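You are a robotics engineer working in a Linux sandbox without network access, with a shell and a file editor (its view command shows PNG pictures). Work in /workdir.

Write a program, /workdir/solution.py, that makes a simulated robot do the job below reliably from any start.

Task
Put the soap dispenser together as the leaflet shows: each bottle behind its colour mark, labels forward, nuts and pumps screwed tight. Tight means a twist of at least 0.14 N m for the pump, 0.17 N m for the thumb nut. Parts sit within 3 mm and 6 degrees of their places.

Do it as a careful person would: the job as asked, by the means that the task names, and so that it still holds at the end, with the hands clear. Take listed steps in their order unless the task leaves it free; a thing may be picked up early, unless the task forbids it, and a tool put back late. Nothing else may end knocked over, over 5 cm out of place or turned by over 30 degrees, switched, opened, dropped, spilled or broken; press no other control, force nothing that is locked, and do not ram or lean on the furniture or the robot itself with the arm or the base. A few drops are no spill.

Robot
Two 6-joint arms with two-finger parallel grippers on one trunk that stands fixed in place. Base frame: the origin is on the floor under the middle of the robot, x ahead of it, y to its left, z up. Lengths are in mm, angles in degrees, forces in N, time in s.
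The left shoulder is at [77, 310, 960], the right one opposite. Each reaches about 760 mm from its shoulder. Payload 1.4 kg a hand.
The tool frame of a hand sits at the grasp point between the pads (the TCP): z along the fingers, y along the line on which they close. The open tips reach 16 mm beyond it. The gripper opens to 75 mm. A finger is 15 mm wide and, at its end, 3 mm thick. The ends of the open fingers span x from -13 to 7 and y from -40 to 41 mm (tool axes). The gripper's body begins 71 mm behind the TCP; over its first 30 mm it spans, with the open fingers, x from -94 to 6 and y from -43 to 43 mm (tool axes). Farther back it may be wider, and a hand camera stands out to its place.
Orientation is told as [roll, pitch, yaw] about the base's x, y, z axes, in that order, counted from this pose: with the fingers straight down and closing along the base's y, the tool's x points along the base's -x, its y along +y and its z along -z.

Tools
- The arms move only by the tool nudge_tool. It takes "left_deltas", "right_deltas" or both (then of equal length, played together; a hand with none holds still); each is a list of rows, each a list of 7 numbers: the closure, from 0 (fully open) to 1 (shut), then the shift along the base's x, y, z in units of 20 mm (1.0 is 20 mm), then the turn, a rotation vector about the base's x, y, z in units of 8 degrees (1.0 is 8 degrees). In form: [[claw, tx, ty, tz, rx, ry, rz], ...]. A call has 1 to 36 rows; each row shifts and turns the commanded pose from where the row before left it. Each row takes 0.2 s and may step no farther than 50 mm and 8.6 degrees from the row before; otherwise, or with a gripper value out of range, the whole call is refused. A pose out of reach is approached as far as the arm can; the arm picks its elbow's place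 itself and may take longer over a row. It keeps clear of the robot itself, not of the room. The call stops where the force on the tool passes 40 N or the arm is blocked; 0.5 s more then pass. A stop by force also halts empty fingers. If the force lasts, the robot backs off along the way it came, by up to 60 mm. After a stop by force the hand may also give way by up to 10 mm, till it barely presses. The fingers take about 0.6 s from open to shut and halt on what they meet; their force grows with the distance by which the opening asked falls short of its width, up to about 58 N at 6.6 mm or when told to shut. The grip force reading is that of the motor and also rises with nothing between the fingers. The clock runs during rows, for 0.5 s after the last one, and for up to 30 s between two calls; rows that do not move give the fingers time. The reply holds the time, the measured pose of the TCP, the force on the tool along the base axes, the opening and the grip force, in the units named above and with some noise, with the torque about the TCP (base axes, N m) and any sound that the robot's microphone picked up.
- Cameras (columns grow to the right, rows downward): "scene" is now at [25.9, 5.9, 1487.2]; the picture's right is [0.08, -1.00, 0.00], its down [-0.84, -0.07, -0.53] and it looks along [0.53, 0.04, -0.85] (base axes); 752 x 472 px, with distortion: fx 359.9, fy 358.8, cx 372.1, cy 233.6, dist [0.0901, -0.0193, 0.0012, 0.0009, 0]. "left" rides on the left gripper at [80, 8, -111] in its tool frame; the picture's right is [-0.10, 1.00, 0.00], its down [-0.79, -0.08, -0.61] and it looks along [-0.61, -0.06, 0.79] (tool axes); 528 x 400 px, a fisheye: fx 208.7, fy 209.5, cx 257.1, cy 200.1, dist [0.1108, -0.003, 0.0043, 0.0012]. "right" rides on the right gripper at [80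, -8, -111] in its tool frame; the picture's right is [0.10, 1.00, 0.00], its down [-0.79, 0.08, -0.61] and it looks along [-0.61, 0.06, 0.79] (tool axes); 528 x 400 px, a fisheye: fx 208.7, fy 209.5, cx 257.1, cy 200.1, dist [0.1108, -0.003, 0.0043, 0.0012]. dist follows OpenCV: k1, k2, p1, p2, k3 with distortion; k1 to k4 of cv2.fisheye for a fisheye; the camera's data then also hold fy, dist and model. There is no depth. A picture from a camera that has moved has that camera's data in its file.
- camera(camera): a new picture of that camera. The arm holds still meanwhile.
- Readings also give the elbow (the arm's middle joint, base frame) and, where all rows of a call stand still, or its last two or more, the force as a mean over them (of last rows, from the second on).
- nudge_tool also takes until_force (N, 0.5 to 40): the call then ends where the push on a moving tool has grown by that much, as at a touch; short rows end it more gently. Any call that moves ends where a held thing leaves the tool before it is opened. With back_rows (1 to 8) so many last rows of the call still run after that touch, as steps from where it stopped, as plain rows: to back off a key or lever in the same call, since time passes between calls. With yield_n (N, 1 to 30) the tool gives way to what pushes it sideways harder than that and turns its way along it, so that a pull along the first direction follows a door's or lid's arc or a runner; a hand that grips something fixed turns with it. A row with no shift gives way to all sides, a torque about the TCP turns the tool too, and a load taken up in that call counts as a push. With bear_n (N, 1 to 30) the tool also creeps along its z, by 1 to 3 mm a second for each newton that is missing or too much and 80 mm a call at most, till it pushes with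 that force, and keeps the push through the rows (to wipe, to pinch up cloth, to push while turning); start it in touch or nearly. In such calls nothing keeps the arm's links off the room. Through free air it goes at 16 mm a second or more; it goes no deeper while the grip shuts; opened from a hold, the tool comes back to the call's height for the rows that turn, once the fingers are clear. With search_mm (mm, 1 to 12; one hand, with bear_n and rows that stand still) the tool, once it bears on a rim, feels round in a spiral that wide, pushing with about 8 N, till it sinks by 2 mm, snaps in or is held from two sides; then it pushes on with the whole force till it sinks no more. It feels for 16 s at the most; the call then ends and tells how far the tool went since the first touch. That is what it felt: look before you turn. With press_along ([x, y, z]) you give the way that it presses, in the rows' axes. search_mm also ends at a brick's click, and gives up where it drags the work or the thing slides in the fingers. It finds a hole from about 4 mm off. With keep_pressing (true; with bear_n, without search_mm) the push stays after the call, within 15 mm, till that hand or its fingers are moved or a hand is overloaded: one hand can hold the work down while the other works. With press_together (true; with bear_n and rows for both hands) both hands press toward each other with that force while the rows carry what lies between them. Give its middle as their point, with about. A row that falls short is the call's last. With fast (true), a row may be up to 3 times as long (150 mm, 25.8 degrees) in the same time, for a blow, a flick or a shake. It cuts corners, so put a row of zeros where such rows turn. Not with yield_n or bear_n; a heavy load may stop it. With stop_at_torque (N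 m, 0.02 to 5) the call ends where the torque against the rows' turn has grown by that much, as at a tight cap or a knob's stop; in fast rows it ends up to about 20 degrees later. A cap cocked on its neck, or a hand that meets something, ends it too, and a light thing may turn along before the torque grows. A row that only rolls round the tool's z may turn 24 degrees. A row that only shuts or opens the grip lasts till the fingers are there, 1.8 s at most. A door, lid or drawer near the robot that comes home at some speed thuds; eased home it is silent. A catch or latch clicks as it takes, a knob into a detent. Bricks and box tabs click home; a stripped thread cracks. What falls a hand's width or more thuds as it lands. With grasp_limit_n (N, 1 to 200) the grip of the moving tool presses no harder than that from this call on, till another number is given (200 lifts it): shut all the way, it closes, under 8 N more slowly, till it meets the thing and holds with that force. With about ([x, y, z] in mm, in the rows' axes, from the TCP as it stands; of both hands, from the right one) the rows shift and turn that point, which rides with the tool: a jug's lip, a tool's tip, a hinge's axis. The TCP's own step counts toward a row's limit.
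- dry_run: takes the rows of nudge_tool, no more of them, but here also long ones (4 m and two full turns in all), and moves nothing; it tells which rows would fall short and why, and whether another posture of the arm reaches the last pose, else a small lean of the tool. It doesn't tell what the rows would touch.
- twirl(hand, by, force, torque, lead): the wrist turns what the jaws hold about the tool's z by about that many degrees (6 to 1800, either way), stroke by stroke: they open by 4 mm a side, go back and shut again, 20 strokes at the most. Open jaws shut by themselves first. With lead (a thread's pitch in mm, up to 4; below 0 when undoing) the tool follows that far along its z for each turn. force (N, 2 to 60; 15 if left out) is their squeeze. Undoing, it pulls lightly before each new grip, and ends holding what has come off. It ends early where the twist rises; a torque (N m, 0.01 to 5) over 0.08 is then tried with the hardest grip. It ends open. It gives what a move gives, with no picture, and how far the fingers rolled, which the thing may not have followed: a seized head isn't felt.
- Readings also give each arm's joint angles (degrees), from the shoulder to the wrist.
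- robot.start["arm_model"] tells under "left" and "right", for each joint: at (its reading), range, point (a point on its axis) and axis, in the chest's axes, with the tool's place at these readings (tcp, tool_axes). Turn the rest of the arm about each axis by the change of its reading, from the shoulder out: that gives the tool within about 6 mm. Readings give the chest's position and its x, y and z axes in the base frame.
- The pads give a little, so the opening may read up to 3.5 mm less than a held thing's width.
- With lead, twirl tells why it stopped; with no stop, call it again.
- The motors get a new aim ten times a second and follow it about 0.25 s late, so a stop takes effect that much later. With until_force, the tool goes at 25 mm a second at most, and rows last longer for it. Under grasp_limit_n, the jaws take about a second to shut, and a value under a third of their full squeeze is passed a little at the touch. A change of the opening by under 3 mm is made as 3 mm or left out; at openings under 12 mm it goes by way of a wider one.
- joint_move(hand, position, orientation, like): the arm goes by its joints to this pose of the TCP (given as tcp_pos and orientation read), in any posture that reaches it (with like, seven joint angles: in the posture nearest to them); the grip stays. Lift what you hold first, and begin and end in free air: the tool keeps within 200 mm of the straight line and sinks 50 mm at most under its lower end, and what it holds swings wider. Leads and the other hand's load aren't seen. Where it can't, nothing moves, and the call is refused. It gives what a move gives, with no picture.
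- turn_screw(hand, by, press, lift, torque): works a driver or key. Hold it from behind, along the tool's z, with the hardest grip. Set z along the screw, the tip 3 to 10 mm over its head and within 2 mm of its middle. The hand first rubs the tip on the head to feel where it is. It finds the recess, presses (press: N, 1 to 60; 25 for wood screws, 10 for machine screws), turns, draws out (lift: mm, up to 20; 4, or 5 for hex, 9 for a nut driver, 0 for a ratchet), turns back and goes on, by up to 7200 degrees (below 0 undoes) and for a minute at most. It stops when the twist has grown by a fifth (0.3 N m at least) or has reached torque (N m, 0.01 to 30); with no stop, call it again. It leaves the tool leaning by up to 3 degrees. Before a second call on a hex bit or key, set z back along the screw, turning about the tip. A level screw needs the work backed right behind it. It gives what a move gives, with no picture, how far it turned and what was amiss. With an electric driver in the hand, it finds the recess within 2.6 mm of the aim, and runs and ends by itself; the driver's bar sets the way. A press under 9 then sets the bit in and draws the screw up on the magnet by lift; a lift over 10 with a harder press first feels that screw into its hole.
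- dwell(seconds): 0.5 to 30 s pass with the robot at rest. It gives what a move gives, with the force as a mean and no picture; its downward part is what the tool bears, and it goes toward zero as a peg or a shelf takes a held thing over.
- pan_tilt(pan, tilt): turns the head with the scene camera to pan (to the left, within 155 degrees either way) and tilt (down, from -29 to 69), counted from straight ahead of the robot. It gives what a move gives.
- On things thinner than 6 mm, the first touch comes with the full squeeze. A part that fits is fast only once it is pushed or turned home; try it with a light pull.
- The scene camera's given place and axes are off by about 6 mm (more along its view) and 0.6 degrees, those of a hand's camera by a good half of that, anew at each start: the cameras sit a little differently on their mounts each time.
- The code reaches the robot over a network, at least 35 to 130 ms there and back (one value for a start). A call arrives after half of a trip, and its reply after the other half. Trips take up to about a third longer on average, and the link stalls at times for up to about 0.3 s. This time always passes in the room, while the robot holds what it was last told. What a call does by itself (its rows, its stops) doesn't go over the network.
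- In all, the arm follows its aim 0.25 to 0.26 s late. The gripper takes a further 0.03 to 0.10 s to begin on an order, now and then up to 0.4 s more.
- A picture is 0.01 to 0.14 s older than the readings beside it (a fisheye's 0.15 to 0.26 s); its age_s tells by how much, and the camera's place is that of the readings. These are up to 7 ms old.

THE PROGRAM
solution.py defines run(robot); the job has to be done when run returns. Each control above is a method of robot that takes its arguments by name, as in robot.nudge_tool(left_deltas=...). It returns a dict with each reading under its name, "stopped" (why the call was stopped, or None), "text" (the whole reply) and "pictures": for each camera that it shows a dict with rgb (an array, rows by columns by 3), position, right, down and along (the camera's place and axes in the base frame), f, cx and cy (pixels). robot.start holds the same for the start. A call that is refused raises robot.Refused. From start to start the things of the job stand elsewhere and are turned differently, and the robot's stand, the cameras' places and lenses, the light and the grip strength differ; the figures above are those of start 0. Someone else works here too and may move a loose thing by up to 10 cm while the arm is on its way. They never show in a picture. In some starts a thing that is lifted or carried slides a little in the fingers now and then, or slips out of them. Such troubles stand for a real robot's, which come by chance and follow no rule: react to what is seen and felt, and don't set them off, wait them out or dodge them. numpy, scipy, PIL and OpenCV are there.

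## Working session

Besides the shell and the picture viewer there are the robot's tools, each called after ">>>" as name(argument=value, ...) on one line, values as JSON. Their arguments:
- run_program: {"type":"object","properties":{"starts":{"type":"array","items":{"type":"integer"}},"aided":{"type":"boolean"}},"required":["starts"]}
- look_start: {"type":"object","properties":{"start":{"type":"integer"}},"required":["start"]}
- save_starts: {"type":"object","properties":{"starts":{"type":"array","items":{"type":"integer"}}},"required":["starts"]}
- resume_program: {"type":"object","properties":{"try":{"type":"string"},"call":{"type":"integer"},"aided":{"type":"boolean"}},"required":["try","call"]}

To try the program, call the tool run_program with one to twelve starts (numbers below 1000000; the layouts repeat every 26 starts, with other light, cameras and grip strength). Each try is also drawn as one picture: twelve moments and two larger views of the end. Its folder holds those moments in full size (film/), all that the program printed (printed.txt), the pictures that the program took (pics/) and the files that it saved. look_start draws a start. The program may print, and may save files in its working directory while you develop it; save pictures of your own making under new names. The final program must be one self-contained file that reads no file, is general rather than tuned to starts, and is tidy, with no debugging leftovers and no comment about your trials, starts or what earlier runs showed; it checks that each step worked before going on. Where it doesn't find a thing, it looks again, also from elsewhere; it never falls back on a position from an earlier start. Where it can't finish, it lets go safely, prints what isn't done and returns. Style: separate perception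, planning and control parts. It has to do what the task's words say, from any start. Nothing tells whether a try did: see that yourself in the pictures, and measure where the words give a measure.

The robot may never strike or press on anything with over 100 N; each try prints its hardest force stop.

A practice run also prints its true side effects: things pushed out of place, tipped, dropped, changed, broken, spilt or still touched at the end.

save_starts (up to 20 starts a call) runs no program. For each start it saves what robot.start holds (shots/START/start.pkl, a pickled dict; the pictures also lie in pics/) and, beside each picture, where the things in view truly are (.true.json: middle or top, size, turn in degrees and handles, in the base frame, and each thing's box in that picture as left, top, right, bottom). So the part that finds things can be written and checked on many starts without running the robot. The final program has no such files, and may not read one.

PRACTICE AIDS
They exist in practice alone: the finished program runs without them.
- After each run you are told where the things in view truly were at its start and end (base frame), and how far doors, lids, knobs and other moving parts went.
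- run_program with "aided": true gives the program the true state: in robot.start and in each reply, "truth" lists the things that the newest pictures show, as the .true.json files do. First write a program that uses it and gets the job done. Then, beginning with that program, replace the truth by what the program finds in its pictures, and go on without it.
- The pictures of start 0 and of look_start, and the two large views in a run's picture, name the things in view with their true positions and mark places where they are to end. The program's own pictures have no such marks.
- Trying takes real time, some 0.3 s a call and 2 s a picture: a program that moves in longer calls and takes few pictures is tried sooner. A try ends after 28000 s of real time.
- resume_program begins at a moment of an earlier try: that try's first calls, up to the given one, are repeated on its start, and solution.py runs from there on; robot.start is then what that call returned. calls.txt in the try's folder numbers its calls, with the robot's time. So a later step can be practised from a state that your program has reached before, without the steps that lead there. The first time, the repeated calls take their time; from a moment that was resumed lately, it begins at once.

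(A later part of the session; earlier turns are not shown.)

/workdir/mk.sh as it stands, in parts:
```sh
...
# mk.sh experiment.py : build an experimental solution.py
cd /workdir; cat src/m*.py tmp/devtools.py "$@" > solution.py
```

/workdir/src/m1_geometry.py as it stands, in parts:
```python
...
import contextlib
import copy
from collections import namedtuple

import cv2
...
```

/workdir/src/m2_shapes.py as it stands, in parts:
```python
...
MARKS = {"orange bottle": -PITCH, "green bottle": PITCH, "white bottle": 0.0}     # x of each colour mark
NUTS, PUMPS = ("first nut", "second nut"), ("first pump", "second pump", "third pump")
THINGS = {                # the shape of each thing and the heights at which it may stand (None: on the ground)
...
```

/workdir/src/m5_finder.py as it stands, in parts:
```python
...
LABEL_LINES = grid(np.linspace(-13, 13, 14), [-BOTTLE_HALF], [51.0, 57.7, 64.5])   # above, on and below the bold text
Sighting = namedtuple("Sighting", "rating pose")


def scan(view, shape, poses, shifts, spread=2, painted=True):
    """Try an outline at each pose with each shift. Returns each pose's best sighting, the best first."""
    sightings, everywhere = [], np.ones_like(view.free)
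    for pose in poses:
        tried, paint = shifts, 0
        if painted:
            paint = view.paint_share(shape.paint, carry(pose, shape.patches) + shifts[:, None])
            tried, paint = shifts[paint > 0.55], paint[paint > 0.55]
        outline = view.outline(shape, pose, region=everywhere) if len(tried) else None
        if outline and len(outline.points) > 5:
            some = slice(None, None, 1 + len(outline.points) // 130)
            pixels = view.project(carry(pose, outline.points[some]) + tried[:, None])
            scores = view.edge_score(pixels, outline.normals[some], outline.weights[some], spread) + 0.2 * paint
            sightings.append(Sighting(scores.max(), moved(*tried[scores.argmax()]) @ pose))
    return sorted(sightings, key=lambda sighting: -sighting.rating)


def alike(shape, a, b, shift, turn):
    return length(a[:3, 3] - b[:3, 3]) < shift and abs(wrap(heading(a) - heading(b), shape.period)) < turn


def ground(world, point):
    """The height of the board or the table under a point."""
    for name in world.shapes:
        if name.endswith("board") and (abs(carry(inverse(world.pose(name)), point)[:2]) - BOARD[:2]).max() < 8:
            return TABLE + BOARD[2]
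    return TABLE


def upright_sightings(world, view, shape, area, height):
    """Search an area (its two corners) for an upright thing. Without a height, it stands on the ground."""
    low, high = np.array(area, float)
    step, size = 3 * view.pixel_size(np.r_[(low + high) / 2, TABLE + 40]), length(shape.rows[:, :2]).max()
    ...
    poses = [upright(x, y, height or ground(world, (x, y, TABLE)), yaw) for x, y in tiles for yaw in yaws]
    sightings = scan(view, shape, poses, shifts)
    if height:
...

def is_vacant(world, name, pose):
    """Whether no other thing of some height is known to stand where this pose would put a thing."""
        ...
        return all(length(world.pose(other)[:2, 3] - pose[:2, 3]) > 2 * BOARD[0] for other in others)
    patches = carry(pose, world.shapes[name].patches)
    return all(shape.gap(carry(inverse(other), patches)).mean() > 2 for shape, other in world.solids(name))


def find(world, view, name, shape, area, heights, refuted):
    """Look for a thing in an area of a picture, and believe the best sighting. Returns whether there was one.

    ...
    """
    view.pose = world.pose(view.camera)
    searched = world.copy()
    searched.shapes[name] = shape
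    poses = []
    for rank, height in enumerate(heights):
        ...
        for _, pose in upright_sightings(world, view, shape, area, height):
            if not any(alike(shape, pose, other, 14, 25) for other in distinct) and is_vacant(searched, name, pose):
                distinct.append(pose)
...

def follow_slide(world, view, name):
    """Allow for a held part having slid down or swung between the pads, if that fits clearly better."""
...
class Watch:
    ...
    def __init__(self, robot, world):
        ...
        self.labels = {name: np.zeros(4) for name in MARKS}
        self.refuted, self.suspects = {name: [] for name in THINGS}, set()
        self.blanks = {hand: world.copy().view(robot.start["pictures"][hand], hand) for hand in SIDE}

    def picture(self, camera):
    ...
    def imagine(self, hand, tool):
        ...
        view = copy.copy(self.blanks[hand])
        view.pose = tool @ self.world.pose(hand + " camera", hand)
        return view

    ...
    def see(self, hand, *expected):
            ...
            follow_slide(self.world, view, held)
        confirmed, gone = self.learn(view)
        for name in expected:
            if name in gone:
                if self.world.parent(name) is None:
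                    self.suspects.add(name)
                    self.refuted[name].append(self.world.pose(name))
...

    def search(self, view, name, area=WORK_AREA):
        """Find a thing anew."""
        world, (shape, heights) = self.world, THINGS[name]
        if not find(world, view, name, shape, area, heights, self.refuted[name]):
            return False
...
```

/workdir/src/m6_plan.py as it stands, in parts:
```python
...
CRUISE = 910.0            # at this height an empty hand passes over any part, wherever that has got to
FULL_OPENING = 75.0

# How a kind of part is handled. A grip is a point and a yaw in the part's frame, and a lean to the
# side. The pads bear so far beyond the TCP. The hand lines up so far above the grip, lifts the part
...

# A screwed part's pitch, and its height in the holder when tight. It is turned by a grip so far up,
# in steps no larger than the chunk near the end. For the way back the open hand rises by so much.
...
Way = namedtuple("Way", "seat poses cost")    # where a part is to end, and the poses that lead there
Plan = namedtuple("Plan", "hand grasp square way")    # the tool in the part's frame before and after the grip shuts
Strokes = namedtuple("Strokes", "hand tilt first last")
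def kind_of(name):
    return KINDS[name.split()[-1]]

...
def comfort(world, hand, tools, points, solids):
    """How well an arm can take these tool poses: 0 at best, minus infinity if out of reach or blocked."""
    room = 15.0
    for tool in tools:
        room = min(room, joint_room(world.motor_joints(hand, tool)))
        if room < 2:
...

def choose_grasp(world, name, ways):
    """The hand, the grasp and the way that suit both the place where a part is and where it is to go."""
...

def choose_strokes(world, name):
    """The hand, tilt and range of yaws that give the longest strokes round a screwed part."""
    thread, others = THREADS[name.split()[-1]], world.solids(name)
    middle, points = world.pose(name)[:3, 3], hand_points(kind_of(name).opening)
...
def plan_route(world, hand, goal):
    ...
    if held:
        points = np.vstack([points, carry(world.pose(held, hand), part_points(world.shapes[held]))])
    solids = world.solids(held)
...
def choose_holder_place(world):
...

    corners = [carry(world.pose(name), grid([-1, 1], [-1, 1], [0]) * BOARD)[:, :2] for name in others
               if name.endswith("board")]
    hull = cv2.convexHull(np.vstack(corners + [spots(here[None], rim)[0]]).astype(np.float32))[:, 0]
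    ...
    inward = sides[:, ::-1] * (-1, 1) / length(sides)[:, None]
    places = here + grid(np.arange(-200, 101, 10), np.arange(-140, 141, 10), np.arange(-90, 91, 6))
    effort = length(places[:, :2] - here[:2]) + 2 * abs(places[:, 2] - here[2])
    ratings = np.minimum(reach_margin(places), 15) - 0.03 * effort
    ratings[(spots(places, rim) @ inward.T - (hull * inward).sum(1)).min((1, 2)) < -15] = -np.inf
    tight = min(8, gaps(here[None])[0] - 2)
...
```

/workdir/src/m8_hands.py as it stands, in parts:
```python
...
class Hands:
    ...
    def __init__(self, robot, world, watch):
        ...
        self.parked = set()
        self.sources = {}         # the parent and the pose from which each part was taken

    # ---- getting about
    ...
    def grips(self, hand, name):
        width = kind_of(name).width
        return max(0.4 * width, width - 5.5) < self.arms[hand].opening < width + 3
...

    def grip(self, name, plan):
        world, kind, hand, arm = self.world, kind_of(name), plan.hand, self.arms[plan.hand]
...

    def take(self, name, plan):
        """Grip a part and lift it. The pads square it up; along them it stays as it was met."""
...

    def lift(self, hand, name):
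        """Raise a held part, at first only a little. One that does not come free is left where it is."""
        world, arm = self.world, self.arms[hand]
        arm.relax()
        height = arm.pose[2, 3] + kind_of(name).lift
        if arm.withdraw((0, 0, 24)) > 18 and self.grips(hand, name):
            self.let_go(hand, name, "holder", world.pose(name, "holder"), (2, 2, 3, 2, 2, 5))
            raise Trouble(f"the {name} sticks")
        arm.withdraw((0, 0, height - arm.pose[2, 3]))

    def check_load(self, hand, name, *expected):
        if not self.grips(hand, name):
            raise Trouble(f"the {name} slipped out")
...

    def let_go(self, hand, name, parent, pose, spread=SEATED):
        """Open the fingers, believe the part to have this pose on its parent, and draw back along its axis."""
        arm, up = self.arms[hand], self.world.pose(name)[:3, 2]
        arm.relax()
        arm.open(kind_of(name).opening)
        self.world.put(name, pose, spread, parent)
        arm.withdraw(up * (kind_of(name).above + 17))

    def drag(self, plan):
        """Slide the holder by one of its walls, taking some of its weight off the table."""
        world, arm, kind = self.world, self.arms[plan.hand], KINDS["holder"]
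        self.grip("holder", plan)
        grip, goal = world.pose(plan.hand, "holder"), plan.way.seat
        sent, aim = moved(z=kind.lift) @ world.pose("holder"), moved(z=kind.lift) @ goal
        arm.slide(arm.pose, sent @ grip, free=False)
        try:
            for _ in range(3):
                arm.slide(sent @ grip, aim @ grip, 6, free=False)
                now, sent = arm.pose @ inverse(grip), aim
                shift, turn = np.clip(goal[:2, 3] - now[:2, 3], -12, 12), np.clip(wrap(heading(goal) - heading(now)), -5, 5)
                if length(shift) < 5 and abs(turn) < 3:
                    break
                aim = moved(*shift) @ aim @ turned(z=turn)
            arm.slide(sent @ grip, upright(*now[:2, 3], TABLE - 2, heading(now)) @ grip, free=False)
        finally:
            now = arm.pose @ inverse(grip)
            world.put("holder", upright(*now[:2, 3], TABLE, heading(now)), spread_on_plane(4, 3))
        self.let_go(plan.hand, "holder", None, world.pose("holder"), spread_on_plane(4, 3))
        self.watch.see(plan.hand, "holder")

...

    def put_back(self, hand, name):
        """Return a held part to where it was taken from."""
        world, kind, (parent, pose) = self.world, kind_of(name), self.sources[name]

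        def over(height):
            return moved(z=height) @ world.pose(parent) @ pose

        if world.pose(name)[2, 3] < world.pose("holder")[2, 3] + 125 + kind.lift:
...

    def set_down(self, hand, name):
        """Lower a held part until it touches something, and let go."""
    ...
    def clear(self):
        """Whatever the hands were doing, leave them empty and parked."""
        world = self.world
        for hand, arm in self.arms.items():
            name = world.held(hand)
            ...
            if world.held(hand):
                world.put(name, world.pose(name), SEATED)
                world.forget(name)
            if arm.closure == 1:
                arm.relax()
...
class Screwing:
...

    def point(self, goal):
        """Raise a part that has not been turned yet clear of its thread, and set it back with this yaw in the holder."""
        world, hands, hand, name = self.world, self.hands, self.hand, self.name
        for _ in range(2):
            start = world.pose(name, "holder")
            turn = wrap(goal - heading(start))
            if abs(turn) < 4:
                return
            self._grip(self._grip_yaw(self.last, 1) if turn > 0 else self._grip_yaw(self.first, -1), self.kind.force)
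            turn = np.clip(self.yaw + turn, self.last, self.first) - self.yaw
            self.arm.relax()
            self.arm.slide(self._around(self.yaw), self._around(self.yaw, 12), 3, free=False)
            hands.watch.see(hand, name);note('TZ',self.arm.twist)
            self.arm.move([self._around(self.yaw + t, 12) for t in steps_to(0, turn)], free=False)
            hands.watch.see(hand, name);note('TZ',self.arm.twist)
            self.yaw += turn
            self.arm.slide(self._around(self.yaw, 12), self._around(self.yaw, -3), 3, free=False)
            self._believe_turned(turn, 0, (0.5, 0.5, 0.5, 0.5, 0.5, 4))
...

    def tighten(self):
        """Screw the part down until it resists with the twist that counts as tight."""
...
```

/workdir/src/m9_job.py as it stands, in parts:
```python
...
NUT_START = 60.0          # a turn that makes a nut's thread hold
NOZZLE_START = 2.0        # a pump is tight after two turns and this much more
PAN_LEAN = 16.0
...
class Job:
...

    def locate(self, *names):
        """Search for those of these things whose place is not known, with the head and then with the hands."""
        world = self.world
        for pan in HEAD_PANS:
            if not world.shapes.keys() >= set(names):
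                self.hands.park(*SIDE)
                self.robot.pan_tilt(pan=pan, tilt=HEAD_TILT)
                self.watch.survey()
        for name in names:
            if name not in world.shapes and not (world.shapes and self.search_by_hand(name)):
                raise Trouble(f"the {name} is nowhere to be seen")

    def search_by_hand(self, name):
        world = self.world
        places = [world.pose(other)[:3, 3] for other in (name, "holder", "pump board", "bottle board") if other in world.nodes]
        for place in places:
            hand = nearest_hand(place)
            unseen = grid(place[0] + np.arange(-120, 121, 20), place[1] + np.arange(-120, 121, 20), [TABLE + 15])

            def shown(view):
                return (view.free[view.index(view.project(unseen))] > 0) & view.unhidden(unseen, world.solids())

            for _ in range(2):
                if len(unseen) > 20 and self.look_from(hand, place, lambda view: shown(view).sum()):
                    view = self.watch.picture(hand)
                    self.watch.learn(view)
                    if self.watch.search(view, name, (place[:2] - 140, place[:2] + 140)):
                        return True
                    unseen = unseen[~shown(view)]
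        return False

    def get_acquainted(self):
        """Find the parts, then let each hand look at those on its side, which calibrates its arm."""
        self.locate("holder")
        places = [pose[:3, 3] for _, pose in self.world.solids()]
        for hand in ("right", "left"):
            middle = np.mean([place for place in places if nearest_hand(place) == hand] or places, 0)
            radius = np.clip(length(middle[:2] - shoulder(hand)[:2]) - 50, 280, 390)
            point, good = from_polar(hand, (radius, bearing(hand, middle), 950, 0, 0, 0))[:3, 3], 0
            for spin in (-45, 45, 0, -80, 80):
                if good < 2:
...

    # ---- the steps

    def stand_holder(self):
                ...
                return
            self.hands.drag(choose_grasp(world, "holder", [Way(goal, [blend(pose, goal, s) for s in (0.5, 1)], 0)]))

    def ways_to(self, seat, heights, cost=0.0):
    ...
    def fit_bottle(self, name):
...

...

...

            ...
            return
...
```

```bash
cd /workdir; cat > tmp/t1.py <<'E'
exec(open('/workdir/tmp/ed.py').read())
F='src/m5_finder.py'
block(F,"Sighting = namedtuple","def alike(",'''Sighting = namedtuple("Sighting", "rating pose")

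# The angles by which a fallen part may be tipped, and the turns about its own axis that put another side down.
STANCES = {"bottle": ((22, 45, 68, 90, 108), (0,)), "nut": (range(30, 181, 30), (0,)),
           "pump": ((25, 50, 75, 90, 105), (0, 90, 180, 270)),
           "plate": ((10, 20, 30, 45), (0, 90)), "pan": ((15, 30, 90, 165, 180), (0, 90))}
STRAY = 165.0             # how far a part may have got from where it was last known to be
KEPT_VIEW_SPREAD = (1, 1, 1, 0.2, 0.2, 0.2)


def scan(views, spreads, shape, poses, shifts):
    """Try an outline at each pose with each shift. Returns each pose's best sighting, the best first."""
    sightings, everywhere = [], np.ones(np.max([view.free.shape for view in views], 0), np.uint8)
    for pose in poses:
        patches = carry(pose, shape.patches) + shifts[:, None]
        paint = np.mean([view.paint_share(shape.paint, patches) for view in views], 0)
        tried, scores = shifts[paint > 0.55], 0.2 * paint[paint > 0.55]
        if len(tried):
            for view, spread in zip(views, spreads):
                outline = view.outline(shape, pose, region=everywhere)
                if len(outline.points) > 5:
                    some = slice(None, None, 1 + len(outline.points) * len(views) // 130)
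                    pixels = view.project(carry(pose, outline.points[some]) + tried[:, None])
                    scores += view.edge_score(pixels, outline.normals[some], outline.weights[some], spread) / len(views)
            sightings.append(Sighting(scores.max(), moved(*tried[scores.argmax()]) @ pose))
    return best_first(sightings)


def best_first(sightings):
    return sorted(sightings, key=lambda sighting: -sighting.rating)


''')
sub(F,"sightings = scan(view, shape, poses, shifts)","sightings = scan([view], [2], shape, poses, shifts)")
sub(F,"patches = carry(pose, world.shapes[name].patches)\n","patches = carry(pose, THINGS[name][0].patches)\n")
sub(F,"""    searched = world.copy()
    searched.shapes[name] = shape
""","")
sub(F,"is_vacant(searched, name, pose)","is_vacant(world, name, pose)")
sub(F,"def follow_slide(",'''def spreads_for(views, point, slack):
    """So many millimetres at a point, as whole pixels of each view."""
    return [int(np.clip(round(slack / view.pixel_size(point)), 1, 5)) for view in views]


def stray_sightings(world, views, name, place):
    """Search round a place for a part in any stance, on the ground or on top of other things."""
    shape, (tips, spins) = THINGS[name][0], STANCES[family(name)]
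    size = length(shape.points - shape.middle).max()
    step = np.clip(size / 5, 4, 10)
    yaws = np.arange(0, 360, min(30, 1.4 * step / size / DEGREE))
    stances = [turned(z=yaw) for yaw in yaws[yaws < shape.period]]
    stances += [turned(z=yaw) @ turned(x=tip) @ turned(z=spin) for tip in tips for spin in spins for yaw in yaws]
    stances = [stance @ moved(*-shape.middle) for stance in stances]
    stances = [moved(z=-carry(stance, shape.points)[:, 2].min()) @ stance for stance in stances]
    across = np.arange(-STRAY / 3, STRAY / 3, step)
    shifts, sightings = grid(across, across, np.arange(0, 136, 9)), []
    for tile in grid([-1, 0, 1], [-1, 0, 1], [0]) * STRAY * 2 / 3 + (*place[:2], TABLE):
        gaps = [other.gap(carry(inverse(pose), tile + shifts)) for other, pose in world.solids(name)]
        sightings += scan(views, spreads_for(views, tile, step / 2), shape, [moved(*tile) @ stance for stance in stances],
                          shifts[np.min([shifts[:, 2], *gaps], 0) < 14])
    return best_first(sightings)


def climbed(views, shape, sighting):
    """A sighting made better by ever smaller turns and shifts."""
    levers = np.array([length(np.cross(shape.points - shape.middle, axis)).mean() for axis in AXES])
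    for slack in (4.5, 4.5, 3, 3, 2):
        turns = [np.zeros(3), *(sense * turn for turn in np.diag(slack / levers / DEGREE) for sense in (-1, 1))]
        poses = [sighting.pose @ about(shape.middle, turned(*turn)) for turn in turns]
        spreads = spreads_for(views, sighting.pose[:3, 3], slack)
        sighting = (scan(views, spreads, shape, poses, slack * grid(*[[-1, 0, 1]] * 3)) or [sighting])[0]
    return sighting


def fitted(world, views, name, pose):
    """A part's pose fitted to pictures that were taken earlier, rated by how much they look like it."""
    trial, likenesses, shares = world.copy(), [], []
    trial.put(name, pose, (4, 4, 4, 5, 5, 5), None, THINGS[name][0])
    for view in map(copy.copy, views * 2):
        trial.put(view.camera, view.pose, KEPT_VIEW_SPREAD)
        match = trial.adjust(view, name)
        likenesses.append(likeness(trial, view, name, match))
        shares.append(match.share)
    last = slice(len(views), None)
    return Sighting(np.dot(likenesses[last], shares[last]) / (sum(shares[last]) + 0.3), trial.pose(name))


def find_stray(world, views, name, place):
    """The best sighting, in several pictures, of a part that has fallen or been moved near a place."""
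    shape, solids = THINGS[name][0], world.solids(name)

    def likeliest(sightings, count, slack):
        """The best ones that differ from each other and that rest on something without passing through it."""
        chosen = []
        for sighting in best_first(sightings):
            points = carry(sighting.pose, shape.points)
            if (len(chosen) < count and all(length(points - other).mean() > 2 * slack for other, _ in chosen)
                    and -slack < clearance(points, solids) < slack + 5 and is_vacant(world, name, sighting.pose)):
                chosen.append((points, sighting))
        return [sighting for _, sighting in chosen]

    sightings = [climbed(views, shape, sighting) for sighting in likeliest(stray_sightings(world, views, name, place), 50, 9)]
    sightings = [fitted(world, views, name, pose) for _, pose in likeliest(sightings, 8, 6)]
    return (likeliest(sightings, 1, 5) or [Sighting(0.0, None)])[0]


def follow_slide(''')
block(F,"    def search(self, view, name, area=WORK_AREA):",None,'''    def search(self, view, name):
        """Find a thing anew that stands upright."""
        world, (shape, heights) = self.world, THINGS[name]
        if not find(world, view, name, shape, WORK_AREA, heights, self.refuted[name]):
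            return
        if name in MARKS:
            self.labels[name] = np.zeros(4)
        if name in PUMPS and "pump board" in world.shapes:
            pose = upright(*world.pose(name)[:3, 3], heading(world.pose("pump board")))
            world.put(name, pose, spread_on_plane(6, 3))
            world.adjust(view, name)

    def search_stray(self, views, name, place):
        """Find a part anew that may lie anyhow near a place. Returns whether it was there."""
        world = self.world
        rating, pose = find_stray(world, views, name, place)
        if rating < CONFIRMED:
            return False
        parent = "holder" if is_over_holder(world, pose) else None
        world.put(name, inverse(world.pose(parent)) @ pose, (2, 2, 1.5, 2, 2, 2), parent, THINGS[name][0])
        if name in MARKS:
            self.labels[name] = np.zeros(4)
        return True

    def lose(self, name):
        """Stop believing that a thing is where it was."""
        self.world.put(name, self.world.pose(name), np.zeros(6))
        self.world.forget(name)
        if name in PARTS:
            self.strays.append(name)

    def survey(self):
        """Check everything with the head camera, and search for what is missing, except for the strays."""
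        world, view = self.world, self.picture("scene")
        gone = self.suspects.union(self.learn(view)[1]) & world.shapes.keys()
        for name in THINGS:
            if name in gone and world.parent(name) not in gone:
                self.lose(name)
        self.suspects.clear()
        for name in THINGS:
            if name not in world.shapes and name not in self.strays:
                self.search(view, name)
        self.learn(view)
        return view


''')
sub(F,"""        self.refuted, self.suspects = {name: [] for name in THINGS}, set()
""","""        self.refuted, self.suspects = {name: [] for name in THINGS}, set()
        self.strays = []          # parts that have left the place where they were last known to be
""")
sub(F,"def upright_sightings(",'''def is_over_holder(world, pose):
    return "holder" in world.shapes and (abs(carry(inverse(world.pose("holder")), pose[:3, 3])[:2]) < BASE[:2]).all()


def upright_sightings(''')
sub(F,"def find(world, view, name, shape, area, heights, refuted):","def find(world, view, name, refuted):")
sub(F,'"""Look for a thing in an area of a picture, and believe','"""Look for an upright thing in a picture, and believe')
sub(F,"""    view.pose = world.pose(view.camera)
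    poses = []
""","""    view.pose = world.pose(view.camera)
    (shape, heights), poses = THINGS[name], []
""")
sub(F,"upright_sightings(world, view, shape, area, height):\n            if","upright_sightings(world, view, shape, height):\n            if")
sub(F,'''def upright_sightings(world, view, shape, area, height):
    """Search an area (its two corners) for an upright thing. Without a height, it stands on the ground."""
    low, high = np.array(area, float)''','''def upright_sightings(world, view, shape, height):
    """Search the work area for an upright thing. Without a height, it stands on the ground."""
    low, high = np.array(WORK_AREA, float)''')
sub(F,"""        world, (shape, heights) = self.world, THINGS[name]
        if not find(world, view, name, shape, WORK_AREA, heights, self.refuted[name]):""","""        world = self.world
        if not find(world, view, name, self.refuted[name]):""")

# ---------------- planning
F='src/m6_plan.py'
sub(F,"KINDS[name.split()[-1]]","KINDS[family(name)]")
sub(F,"THREADS[name.split()[-1]]","THREADS[family(name)]")
sub(F,"carry(world.pose(held, hand), part_points(world.shapes[held]))","carry(world.pose(held, hand), world.shapes[held].points)")
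sub(F,"""# A screwed part's pitch""","""

def all_round(heights, step):
    return [((0, 0, z), yaw, 0) for z in heights for yaw in range(0, 360, step)]


def either_way(least, most):
    return [sense * tilt for tilt in range(least, most + 1, 10) for sense in (-1, 1)]


# More ways to take a part, for when it has fallen or stands awkwardly.
RESCUES = {
    "bottle": [Kind(all_round((35, 70), 90), either_way(20, 140), 6, 2 * BOTTLE_HALF, 25, 42, 45, 70),
               KINDS["bottle"]._replace(grips=all_round((106,), 15), tilts=either_way(0, 90), lift=45)],
    "plate": [KINDS["plate"]._replace(grips=[((x, 0, 2), yaw, 0) for x in (0, -28, 28) for yaw in (0, 180)],
                                      tilts=either_way(0, 60), opening=60)],
    "nut": [KINDS["nut"]._replace(grips=all_round((10,), 30), tilts=either_way(0, 180), above=22)],
    "pump": [KINDS["pump"]._replace(grips=all_round((12,), 15), tilts=either_way(20, 110), above=30, opening=58)],
    "pan": [KINDS["pan"]._replace(grips=[((x, 0, 10), yaw, 0) for x in (0, -30, 30) for yaw in (0, 180)],
                                  tilts=either_way(0, 60), opening=56)]}
PAN_RUB = KINDS["pan"]._replace(pad=16, opening=14)

# A screwed part's pitch""")
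sub(F,'''Plan = namedtuple("Plan", "hand grasp square way")    # the tool in the part's frame before and after the grip shuts''',
'''# A take's grasp is the tool's pose in the part's frame; the pads turn the part square as they shut.
Take = namedtuple("Take", "rating hand kind grasp square")
Plan = namedtuple("Plan", Take._fields + ("way",))''')
sub(F,"""    room = 15.0
    for tool in tools:
""","""    if max(tool[2, 2] for tool in tools) > -np.cos(STEEPEST * DEGREE):
        return -np.inf
    room = 15.0
    for tool in tools:
""")
sub(F,"FULL_OPENING = 75.0\n","FULL_OPENING = 75.0\nSTEEPEST = 66.0           # the most that a hand leans\n")
block(F,"def choose_grasp(","def choose_strokes(",'''def way_up(tool):
    """The direction nearest to the vertical in which open fingers pass a part without sweeping across it."""
    up = AXES[2] - tool[2, 1] * tool[:3, 1]
    return up / length(up)


def work_area(world):
    """A function that tells how far points lie outside the holder, the boards and the table between them."""
    corners = [carry(world.pose(name), grid([-1, 1], [-1, 1], [0]) * (BASE if name == "holder" else BOARD))[:, :2]
               for name in world.shapes if name not in PARTS]
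    hull = cv2.convexHull(np.vstack(corners).astype(np.float32))[:, 0]
    sides = np.roll(hull, -1, 0) - hull
    outward = sides[:, ::-1] * (1, -1) / length(sides)[:, None]
    return lambda points: (points[..., :2] @ outward.T - (hull * outward).sum(1)).max(-1)


def takes(world, name, kinds):
    """The grasps by which a hand can get at a part, the best first.

    What stands round the work area is not known, so a hand that reaches low over its edge counts for less.
    """
    pose, solids, beyond, found = world.pose(name), world.solids(), work_area(world), []
    for kind in kinds:
        points = hand_points(kind.opening)
        for (point, yaw, side), tilt, hand in itertools.product(kind.grips, kind.tilts, SIDE):
            square = grasp_pose(point, yaw, tilt, kind.pad)
            grasp = about(point, turned(x=side)) @ square
            tool = pose @ grasp
            above = moved(*way_up(tool) * max(kind.lift, kind.above + 15)) @ tool
            rating = comfort(world, hand, [above, tool], points, solids) - 0.15 * lean(pose @ square) - abs(side)
            if rating > -np.inf:
                reach = carry(tool, points)
                rating -= 0.15 * max(0, beyond(reach[reach[:, 2] < tool[2, 3] + 60]).max())
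                found.append(Take(rating - 20 * abs(tool[2, 1]) * (side == 0), hand, kind, grasp, square))
    return sorted(found, key=lambda take: -take.rating)


def choose_grasp(world, name, ways, kinds):
    """The take and the way that suit both the place where a part is and where it is to go, or None."""
    others, best, plan = world.solids(name), -np.inf, None
    ways = [way for way in ways if name == "holder" or clearance(carry(way.poses[0], world.shapes[name].points), others) > 6]
    for take in takes(world, name, kinds):
        points = hand_points(take.kind.opening)
        for way in ways:
            if take.rating - way.cost > best + 1:
                tools = [pose @ take.square for pose in way.poses]
                total = take.rating - way.cost + comfort(world, take.hand, tools, points, others)
                if total > best:
                    best, plan = total, Plan(*take, way)
    return plan


def resting_ways(world, name):
    """Ways down to free places: upright or, as a stopgap, lying with its top to the side or toward the robot."""
    shape, here, beyond = world.shapes[name], world.pose(name)[:3, 3], work_area(world)
    others, spots = world.solids(name), []
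    hand = min(SIDE, key=lambda hand: length(here - shoulder(hand)))

    def effort(spot):
        return 0.02 * length(spot - here) + 0.03 * abs(length(spot[:2] - shoulder(hand)[:2]) - 330)

    for spot in sorted(grid(np.arange(200, 560, 20), np.arange(-400, 640, 20), [TABLE]), key=effort):
        if len(spots) < 10 and beyond(spot) < -25 and all(length(spot - other) > 45 for other in spots):
            around = spot + grid([-22, 22], [-22, 22], [0])
            levels = {ground(world, point) for point in around}
            if len(levels) == 1 and clearance(around + (0, 0, max(levels) - TABLE + 12), others) > 11:
                spots.append(spot)
    stances = [(turned(z=yaw), 0.0) for yaw in range(0, 360, 20) if family(name) != "pump"]
    if family(name) in ("bottle", "nut", "pump"):
        stances += [(turned(z=yaw) @ turned(y=-90) @ turned(z=spin), 60 + abs(abs(yaw) - 45) / 3)
                    for yaw in range(-120, 121, 20) for spin in range(0, 360, 90)]
    ways = []
    for spot, (stance, cost) in itertools.product(spots, stances):
        pose = upright(*spot[:2], 0, bearing(hand, spot)) @ stance @ moved(*-shape.middle)
        pose = moved(z=ground(world, spot) - carry(pose, shape.points)[:, 2].min()) @ pose
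        if clearance(carry(moved(z=12) @ pose, shape.points), others) > 11:
            ways.append(Way(pose, [moved(z=45) @ pose, pose], cost + effort(spot)))
    return sorted(ways, key=lambda way: way.cost)


''')
block(F,"""    corners = [carry(world.pose(name), grid([-1, 1], [-1, 1], [0]) * BOARD)[:, :2] for name in others
""","    places = here + grid(","")
sub(F,"ratings[(spots(places, rim) @ inward.T - (hull * inward).sum(1)).min((1, 2)) < -15] = -np.inf","ratings[work_area(world)(spots(places, rim)).max(1) > 15] = -np.inf")
sub(F,"others, spots = world.solids(name), []","others, free = world.solids(name), []")
sub(F,"if len(spots) < 10 and beyond(spot) < -25 and all(length(spot - other) > 45 for other in spots):","if len(free) < 10 and beyond(spot) < -25 and all(length(spot - other) > 45 for other in free):")
sub(F,"spots.append(spot)","free.append(spot)")
sub(F,"itertools.product(spots, stances)","itertools.product(free, stances)")
sub('src/m1_geometry.py',"import copy\n","import copy\nimport itertools\n")

# ---------------- hands
F='src/m8_hands.py'
sub(F,"THREADS[name.split()[-1]]","THREADS[family(name)]")
sub(F,"""        self.sources = {}         # the parent and the pose from which each part was taken
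""","""        self.kinds = {name: kind_of(name) for name in ("holder", *PARTS)}     # how each part was last gripped
        self.sources = {}         # the parent and the pose from which each part was taken
""")
sub(F,"width = kind_of(name).width","width = self.kinds[name].width")
block(F,"    def grip(self, name, plan):","    def take(",'''    def approach(self, name, take):
        """Line a hand up over a part. Returns a function that gives the tool's pose at a height over the grasp."""
        world, kind, hand = self.world, take.kind, take.hand

        def over(height):
            tool = world.pose(name) @ take.grasp
            return moved(*way_up(tool) * height) @ tool

        self.arms[hand].open(kind.opening)
        self.travel(hand, over(kind.above + 15))
        world.loosen(name, spread_on_plane(1.5, 1.5))
        self.watch.see(hand, name)
        self.line_up(hand, hand, lambda: over(kind.above), PADS, 1.8, name)
        return over

    def grip(self, name, plan):
        arm, over = self.arms[plan.hand], self.approach(name, plan)
        self.kinds[name] = plan.kind
        arm.slide(over(plan.kind.above), over(0))
        if arm.pose[2, 3] > over(7)[2, 3]:
            self.world.loosen(name, spread_on_plane(3, 3))
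            raise Trouble(f"a finger met something on its way down to the {name}")
        self.shut_on(plan.hand, name, plan.kind.force)

''')
block(F,"    def lift(self, hand, name):","    def check_load(",'''    def lift(self, hand, name):
        """Raise a held part, at first only a little. One that does not come off the holder is left on it."""
        world, arm = self.world, self.arms[hand]
        arm.relax()
        start = arm.pose[2, 3]
        arm.withdraw((0, 0, 24))
        if arm.pose[2, 3] < start + 4 and self.grips(hand, name) and is_over_holder(world, world.pose(name)):
            self.let_go(hand, name, "holder", world.pose(name, "holder"), (2, 2, 3, 2, 2, 5))
            raise Trouble(f"the {name} sticks")
        arm.withdraw((0, 0, start + self.kinds[name].lift - arm.pose[2, 3]))

''')
block(F,"    def let_go(self","    def drag(",'''    def let_go(self, hand, name, parent, pose, spread=SEATED):
        """Open the fingers, believe the part to have this pose on its parent, and draw back."""
        arm, kind = self.arms[hand], self.kinds[name]
        arm.relax()
        arm.open(kind.opening)
        self.world.put(name, pose, spread, parent)
        arm.withdraw(way_up(arm.pose) * (kind.above + 17))

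    def put_down(self, hand, name, parent, pose):
        """Carry a part to where it rests with this pose on a parent, and leave it there."""
        world, height = self.world, self.kinds[name].lift

        def over(height):
            return moved(z=height) @ world.pose(parent) @ pose

        self.travel(hand, over(height) @ world.pose(hand, name))
        self.line_up(hand, name, lambda: over(height), world.shapes[name].points, 3, name)
        self.shift(hand, name, over(height), over(-2))
        self.let_go(hand, name, parent, pose, (3, 3, 1, 2, 2, 3))

    def rub(self, name, take):
        """Press on a part with the fingertips and circle, so that it finds its recess."""
        arm, over = self.arms[take.hand], self.approach(name, take)
        arm.slide(over(take.kind.above), over(-8), free=False)
        arm.move(circling(over(-8), over(0)[:3, 3], 9), free=False)
        arm.withdraw(way_up(arm.pose) * (take.kind.above + 25))
        self.world.loosen(name, (2, 2, 2, 4, 1.5, 1))

''')
block(F,"    def put_back(self","    def set_down(",'''    def put_back(self, hand, name):
        """Return a held part to where it was taken from."""
        if self.world.pose(name)[2, 3] < self.world.pose("holder")[2, 3] + 125 + self.kinds[name].lift:
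            self.lift(hand, name)
        self.put_down(hand, name, *self.sources[name])

''')
sub(F,"""                world.put(name, world.pose(name), SEATED)
                world.forget(name)
""","""                self.watch.lose(name)
""")
block(F,"    def point(self, goal):","    def tighten(",'''    def point(self, goal):
        """Raise a part that has not been turned yet off its thread, and set it back with this yaw in the holder."""
        for _ in range(3):
            turn = wrap(goal - heading(self.world.pose(self.name, "holder")))
            if abs(turn) < 3:
                return
            self._grip(self._grip_yaw(self.last, 1) if turn > 0 else self._grip_yaw(self.first, -1), self.kind.force)
            start, end = self.yaw, np.clip(self.yaw + turn, self.last, self.first)
            self.arm.relax()
            self.arm.move([*(self._around(start, z) for z in (2, 4, 6, 7, 7)),
                           *(self._around(yaw, 7) for yaw in steps_to(start, end)),
                           *(self._around(end, z) for z in (7, 5, 3, 1, -1, -3))], free=False)
            self.yaw = end
            self._believe_turned(end - start, 0, (0.5, 0.5, 0.5, 0.5, 0.5, 5))
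            self._release()

''')

# ---------------- job
F='src/m9_job.py'
block(F,"    def locate(self, *names):","    def get_acquainted(",'''    def locate(self, *names):
        """Search for the strays, and for those of these things whose place is not known."""
        world, strays = self.world, self.watch.strays
        while strays:
            self.search_near(strays[0], world.pose(strays[0])[:3, 3])
            strays.pop(0)
        for pan in HEAD_PANS:
            if not world.shapes.keys() >= set(names):
                self.hands.park(*SIDE)
                self.robot.pan_tilt(pan=pan, tilt=HEAD_TILT)
                self.watch.survey()
        for name in names:
            places = [world.pose(other)[:3, 3] for other in world.shapes if other not in PARTS and name in PARTS]
            if name not in world.shapes and not any(self.search_near(name, place) for place in places):
                raise Trouble(f"the {name} is nowhere to be seen")

    def search_near(self, name, place):
        """Look at the surroundings of a place from several sides, until they show a part. Returns whether they did."""
        world, hand = self.world, nearest_hand(place)
        across = np.linspace(-STRAY, STRAY, 15)
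        points = grid(place[0] + across, place[1] + across, [TABLE + 20])
        wanted, views = np.exp(-(length(points[:, :2] - place[:2]) / STRAY) ** 2), []

        def shown(view):
            return (view.free[view.index(view.project(points))] > 0) & view.unhidden(points, world.solids())

        def worth(view):
            apart = min([120, *(length(view.pose[:3, 3] - other.pose[:3, 3]) for other in views)])
            return (view.tool[2, 3] > CRUISE) and apart * wanted[shown(view)].sum()

        self.hands.park(*SIDE)
        for camera in ("scene", hand, hand, hand, hand, hand):
            if camera == "scene" or self.look_from(hand, place, worth):
                views.append(self.watch.picture(camera))
                self.watch.learn(views[-1])
                wanted[shown(views[-1])] /= 2
            if len(views) in (4, 6) and self.watch.search_stray(views, name, place):
                return True
        return False

''')
sub('src/m5_finder.py',"""        view.pose = tool @ self.world.pose(hand + " camera", hand)
""","""        view.tool, view.pose = tool, tool @ self.world.pose(hand + " camera", hand)
""")
sub('src/m5_finder.py',"""        self.learn(view)
        return view
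""","""        self.learn(view)
""")
sub(F,"    # ---- the steps\n",'''    # ---- getting hold of parts

    def plan(self, name, ways):
        """How to take a part along one of these ways. One that lies awkwardly is first put down elsewhere."""
        for _ in range(3):
            kinds = [kind_of(name)]
            if self.world.pose(name)[2, 2] < np.cos(10 * DEGREE) and name not in MARKS:
                kinds += RESCUES[family(name)]
            plan = choose_grasp(self.world, name, ways, kinds)
            if plan:
                return plan
            self.rearrange(name)
        raise Trouble(f"no hand can take the {name} to its place")

    def rearrange(self, name):
        """Put a part down on a free place, upright if that can be done in one move."""
        plan = choose_grasp(self.world, name, resting_ways(self.world, name), RESCUES[family(name)])
        if plan is None:
            raise Trouble(f"no hand can get at the {name}")
        self.hands.take(name, plan)
        self.hands.put_down(plan.hand, name, None, plan.way.seat)
        self.watch.see(plan.hand, name)
        self.inspect(plan.hand, name)

    # ---- the steps
''')
sub(F,"""            self.hands.drag(choose_grasp(world, "holder", [Way(goal, [blend(pose, goal, s) for s in (0.5, 1)], 0)]))
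""","""            way = Way(goal, [blend(pose, goal, share) for share in (0.5, 1)], 0)
            plan = choose_grasp(world, "holder", [way], [kind_of("holder")])
            if plan is None:
                raise Trouble("no hand can take the holder")
            self.hands.drag(plan)
""")
sub(F,"""        self.locate("holder", name)
        for _ in range(4):
            side = self.read_label(name)
""","""        self.locate("holder", name)
        for _ in range(6):
            if lean(world.pose(name)) > 30:
                self.rearrange(name)
                continue
            side = self.read_label(name)
""")
sub(F,"""            plan, in_pocket = choose_grasp(world, name, self.bottle_ways(name, side)), world.parent(name) == "holder"
""","""            plan = self.plan(name, self.bottle_ways(name, side))
            in_pocket = length((inverse(seat) @ world.pose(name, "holder"))[:2, 3]) < 10
""")
sub(F,"""choose_grasp(world, "plate", [self""","""self.plan("plate", [self""")
sub(F,"plan = choose_grasp(world, name, ways)","plan = self.plan(name, ways)")
sub(F,"""            plan = choose_grasp(world, name, [self.ways_to(self.neck_seat(bottle, -yaw), (TUBE_FEED.hover + 6, 0), yaw / 60)
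                                              for yaw in range(10, 360, 10)])""","""            plan = self.plan(name, [self.ways_to(self.neck_seat(bottle, -yaw), (TUBE_FEED.hover + 6, 0), yaw / 60)
                                    for yaw in range(10, 360, 10)])""")
block(F,"    def pan_lies_flat(self):","        ways = [self.ways_to(tipped_pan(",'''    def fit_pan(self):
        """A pan that seems to have an edge on its rim is rubbed home. After that, a doubt counts for less."""
        world, seat = self.world, moved(0, PAN_Y, BASE[2])
        self.locate("holder", "pan")
        if not self.sits("pan", seat, across=8, up=5, tilt=12):
            self.lay_pan()
        for highest in (2.3, 3.0, 3.6):
            corners = carry(world.pose("pan", "holder"), grid([-1, 1], [-1, 1], [0]) * PAN)
            if self.sits("pan", seat, across=3.5, up=3, tilt=6) and corners[:, 2].max() < BASE[2] + highest:
                return
            for take in takes(world, "pan", [PAN_RUB])[:1]:
                self.hands.rub("pan", take)
                self.watch.see(take.hand, "pan")
                self.inspect(take.hand, "pan")
        raise Trouble("it does not lie in its rim")

    def lay_pan(self):
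        """The bottles leave room only for a leaning hand. So the pan is set down on a corner, slid against
        the rim's end, laid on its front edge, slid against the rim's front, and let go."""
        world, hands = self.world, self.hands
''')
sub(F,"""choose_grasp(world, "pan", ways)""","""self.plan("pan", ways)""")
sub(F,"""        self.inspect(hand, "pan")
        if not self.pan_lies_flat():
            raise Trouble("it does not lie in its rim")
""","""        self.inspect(hand, "pan")
""")
sub(F,"NOZZLE_START = 2.0 ","NOZZLE_START = 3.0 ")
E
python3 tmp/t1.py; cat src/m*.py > tmp/all.py; python3 -m pyflakes tmp/all.py 2>&1 | head; sed -n 40,80p tmp/fake.py
```

```text
python3.13: No module named pyflakes
    t=time.time();p=_cg(W,n,ways);k=kind_of(n);tools=[moved(z=z)@W.pose(n)@p.grasp for z in (max(k.lift,k.above+15),0)];t2=[T@p.square for T in p.way.poses]
    LOG.append('%s:%s%d[%d,%d%s]%s'%(n[:2]+n.split()[-1][:2],p.hand[0],lean(p.grasp)+.5,comfort(W,p.hand,tools,hand_points(k.opening),W.solids()),comfort(W,p.hand,t2,hand_points(k.opening),W.solids(n)),' COST' if p.way.cost else '','%.0fs'%(time.time()-t) if time.time()-t>4 else ''));return p
_cs=choose_strokes
def choose_strokes(W,n):
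    p=_cs(W,n);LOG.append('(%s%d %d)'%(p.hand[0],p.tilt,p.first-p.last));return p
TRIES=1
for s in map(int,sys.argv[1:]):
    R=Fake(s);P=truth_world(s);J=Job(R);LOG.clear();LOW[0]=99;t=time.time();J.run()
    print(s,'sim %d pics %d cpu %d room %.1f'%(R.t,R.pics,time.time()-t,LOW[0]),*LOG,flush=True)
```

```bash
cd /workdir; cat > tmp/t1.py <<'E'
exec(open('/workdir/tmp/ed.py').read())
sub('src/m8_hands.py',"world.shapes[name].points, 3, name)","world.shapes[name].points, 3)")
sub('src/m5_finder.py',"""                if self.world.parent(name) is None:
                    self.suspects.add(name)""","""                if self.world.parent(name) not in SIDE:
                    self.suspects.add(name)""")
F='tmp/devtools.py'
block(F,"_cg=choose_grasp","BLOB=None",'''_cg=choose_grasp
def choose_grasp(W,n,ways,kinds):
    t=time.time();p=_cg(W,n,ways,kinds)
    note('plan',n,*((p.hand,'w',p.kind.width,'tilt',lean(p.grasp),'at take',lean(W.pose(n)@p.grasp),'at place',lean(p.way.poses[-1]@p.square),'rating',p.rating,'cost',p.way.cost) if p else ('NONE',)),'%.0fs'%(time.time()-t));return p
_fs=find_stray
def find_stray(W,views,n,place):
    t=time.time();out=_fs(W,views,n,place);note('find_stray',n,len(views),'rating',out.rating,'%.0fs'%(time.time()-t))
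    pickle.dump((pack_world(W),[(PICS[id(v)],v.camera,v.pose,v.free) for v in views],n,place,SPY[0].truth,out.rating,out.pose),open('s_%04d.pkl'%SPY[0].n,'wb'));return out
''')
sub(F,"    return self.world.view(out['pictures'][camera],camera)","    v=self.world.view(out['pictures'][camera],camera);PICS[id(v)]=out['pictures'][camera]\n    while len(PICS)>30: PICS.pop(next(iter(PICS)))\n    return v")
sub(F,"_pic=Watch.picture","_pic=Watch.picture;PICS={}")
sub(F,"hook(Watch,'search',after=lambda w,out,view,n,*a:note('search',n,out,true_rel(w.world,n) if out else ''))","""hook(Watch,'search',after=lambda w,out,view,n,*a:note('search',n,true_rel(w.world,n) if n in w.world.shapes else 'no'))
hook(Watch,'search_stray',after=lambda w,out,views,n,*a:note('stray',n,out,w.world.parent(n) if out else '',true_rel(w.world,n) if out else ''))
hook(Watch,'lose',before=lambda w,n:note('lose',n))""")
sub(F,"lift put_back set_down","lift put_back put_down rub set_down")
sub(F,"get_acquainted inspect'","get_acquainted inspect rearrange plan locate'")
sub(F,"if n in W.shapes: note('     ',n","if n in W.shapes and 'holder' in W.shapes: note('     ',n")
F='tmp/fake.py'
block(F,"_cg=choose_grasp","_cs=choose_strokes",'''_cg=choose_grasp
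def choose_grasp(W,n,ways,kinds):
    t=time.time();p=_cg(W,n,ways,kinds)
    if not p: LOG.append(n[:2]+n.split()[-1][:2]+':NONE');return p
    k=p.kind;t2=[T@p.square for T in p.way.poses]
    LOG.append('%s:%s%s%d>%d[%d,%d%s]%s'%(n[:2]+n.split()[-1][:2],p.hand[0],'B' if k.width>47 else '',lean(W.pose(n)@p.grasp)+.5,lean(t2[-1])+.5,p.rating,comfort(W,p.hand,t2,hand_points(k.opening),W.solids(n)),' COST' if p.way.cost>30 else '','%.0fs'%(time.time()-t) if time.time()-t>4 else ''));return p
''')
sub(F,"kind_of(CUR[0]).width if","J.hands.kinds[CUR[0]].width if")
sub(F,"TRIES=1\nfor s in map(int,sys.argv[1:]):","TRIES=1\nfor s in map(int,sys.argv[1:] if sys.argv[0].endswith('fake.py') else []):")
E
python3 tmp/t1.py; cat > tmp/fake2.py <<'E'
exec(open('/workdir/tmp/fake.py').read())
import traceback
# part falls at a random place along its way; planning only
name=sys.argv[1].replace('_',' ');idx={'green bottle':2,'white bottle':3,'orange bottle':4,'plate':5,'first nut':6,'second nut':7,'first pump':8,'third pump':10,'pan':11}[name]
for s in map(int,sys.argv[2:]):
    R=Fake(s);P=truth_world(s);J=Job(R);st_=J.steps();
    for x in st_[:idx]: J.attempt(*x)
    J.hands.park(*SIDE);snap=pickle.dumps((J.world.state,J.world.covariance));J0=copy.deepcopy((J.world.copy().__dict__,{h:{k:v for k,v in a.__dict__.items() if k not in('robot','world','reply')} for h,a in J.hands.arms.items()}))
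    rng=np.random.default_rng(s);a,b=J.world.pose(name)[:3,3],J.world.pose('holder')[:3,3];sh=THINGS[name][0]
    for k in range(4):
        d=copy.deepcopy(J0);J.world.__dict__=d[0];J.hands.parked={'left','right'}
        for h in d[1]: J.hands.arms[h].__dict__.update(d[1][h])
        while 1:
            p=a+(b-a)*rng.uniform()+rng.normal(0,45,3);tip={'bottle':90,'nut':rng.choice([90,180,37]),'pump':90}.get(family(name),0)
            T=upright(*p[:2],0,rng.uniform(0,360))@turned(x=tip)@turned(z=rng.choice([0,55+90,-55-90+360,180]) if 'pump' in name else 0)@moved(*-sh.middle);T=moved(z=ground(J.world,p)-carry(T,sh.points)[:,2].min())@T
            if clearance(carry(moved(z=3)@T,sh.rows[:,:3]),J.world.solids(name))>2 and is_vacant(J.world,name,T): break
        J.world.put(name,T,SEATED);LOG.clear();t=time.time();t0=R.t
        ok=J.attempt(*st_[idx]);h=nearest_hand(p)
        print(s,k,'OK' if ok else 'FAIL','r %d dir %d tip %d'%(length(p[:2]-shoulder(h)[:2]),wrap(np.arctan2(T[1,2],T[0,2])/DEGREE-bearing(h,p)),tip),'sim %d cpu %d'%(R.t-t0,time.time()-t),*LOG,flush=True)
E
export OMP_NUM_THREADS=1; (python3 tmp/fake2.py white_bottle 0 1 2 3 4 > tmp/fa.txt 2>&1 &) ; python3 tmp/fake.py 0 5 21 24 > tmp/fb.txt 2>&1; sleep 60; cat tmp/fb.txt tmp/fa.txt
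```

```text
The dispenser is put together.
0 sim 1633 pics 151 cpu 12 room 0.2 hoho:l0>0[0,0] grbo:l0>0[0,0] whbo:l0>0[0,0] orbo:l16>16[-2,0] plpl:r20>20[-4,0] finu:r30>30[-6,-5] (l0 240) senu:r0>0[0,0] (r0 240) fipu:r40>40[-6,0] (l10 230) sepu:r25>25[-5,0] (l10 230) thpu:r20>20[-7,0] (l10 230) papa:l0>16[0,-11]
The dispenser is put together.
5 sim 1696 pics 155 cpu 22 room 2.9 hoho:l0>0[0,0] grbo:l0>0[0,0] whbo:l0>0[0,0] orbo:l16>16[-2,0] plpl:l0>0[0,0] finu:r0>0[0,0] (l0 240) senu:l30>30[-6,-1] (l0 240) fipu:r30>30[-4,0] (l10 230) sepu:r25>25[-3,-1] (l10 230) thpu:r20>20[-4,-1] (l10 230) papa:l0>16[0,-11]
The dispenser is put together.
21 sim 1702 pics 152 cpu 15 room 2.6 hoho:l0>0[0,0] grbo:l0>0[0,0] whbo:l0>0[0,0] orbo:l0>0[0,0] plpl:l5>5[0,0] finu:l20>20[-3,0] (l0 245) senu:r30>30[-6,-1] (l10 230) fipu:r25>25[-3,0] (l10 230) sepu:r25>25[-3,0] (l10 230) thpu:r25>25[-5,0] (l10 230) papa:l0>16[-4,-11]
The dispenser is put together.
24 sim 1641 pics 151 cpu 11 room 2.9 hoho:l0>0[0,0] grbo:l0>0[0,0] whbo:l16>16[-2,0] orbo:l32>32[-5,-1] plpl:r15>15[-2,0] finu:r0>0[0,0] (r0 240) senu:r40>40[-8,-2] (l0 240) fipu:r35>35[-5,0] (l10 230) sepu:r30>30[-4,0] (l10 230) thpu:r30>30[-5,0] (l10 230) papa:l20>23[-3,-12]
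0 0 OK r 409 dir -139 tip 90 sim 87 cpu 3 whbo:lB30>60[-7,0] whbo:l0>0[0,0]
0 1 OK r 438 dir 42 tip 90 sim 137 cpu 7 whbo:l0>0[-1,0 COST] whbo:lB30>60[-13,0] whbo:l0>0[0,0]
0 2 OK r 428 dir 57 tip 90 sim 86 cpu 3 whbo:l41>60[-29,0] whbo:l0>0[0,0]
0 3 OK r 401 dir 112 tip 90 sim 91 cpu 4 whbo:l30>60[-4,0] whbo:l0>0[0,0]
1 0 OK r 468 dir 160 tip 90 sim 88 cpu 3 whbo:l40>50[-9,0] whbo:l0>0[0,0]
1 1 OK r 396 dir -107 tip 90 sim 136 cpu 7 whbo:lB0>0[0,0 COST] whbo:l52>60[-48,0] whbo:l0>0[0,0]
1 2 OK r 400 dir -124 tip 90 sim 87 cpu 3 whbo:lB30>60[-7,0] whbo:l0>0[0,0]
1 3 OK r 414 dir -10 tip 90 sim 135 cpu 7 whbo:lB0>0[0,0 COST] whbo:lB30>60[-7,0] whbo:l0>0[0,0]
2 0 OK r 384 dir 162 tip 90 sim 88 cpu 3 whbo:lB30>60[-7,0] whbo:l0>0[0,0]
2 1 OK r 418 dir -114 tip 90 sim 94 cpu 3 whbo:l30>60[-4,0] whbo:l0>0[0,0]
2 2 OK r 406 dir 127 tip 90 sim 87 cpu 3 whbo:lB30>60[-11,0] whbo:l0>0[0,0]
2 3 OK r 393 dir 75 tip 90 sim 91 cpu 3 whbo:lB30>60[-9,0] whbo:l0>0[0,0]
3 0 OK r 336 dir 31 tip 90 sim 87 cpu 3 whbo:lB30>60[-17,-12] whbo:l0>0[0,0]
3 1 OK r 335 dir 55 tip 90 sim 94 cpu 4 whbo:lB30>60[-11,-12] whbo:l0>0[0,0]
3 2 OK r 329 dir 18 tip 90 sim 93 cpu 3 whbo:lB30>60[-14,-12] whbo:l0>0[0,0]
3 3 OK r 373 dir -89 tip 90 sim 137 cpu 7 whbo:lB0>0[-1,0 COST] whbo:l30>60[-6,0] whbo:l0>0[0,0]
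4 0 OK r 412 dir -100 tip 90 sim 91 cpu 3 whbo:l30>60[-6,0] whbo:l0>0[0,0]
4 1 OK r 372 dir -100 tip 90 sim 97 cpu 3 whbo:lB30>60[-15,-12] whbo:l0>0[0,0]
4 2 OK r 427 dir 79 tip 90 sim 98 cpu 3 whbo:lB30>60[-11,0] whbo:l0>0[0,0]
4 3 OK r 458 dir -73 tip 90 sim 151 cpu 6 whbo:lB0>0[-5,0 COST] whbo:lB30>60[-18,0] whbo:l0>0[0,0]
```

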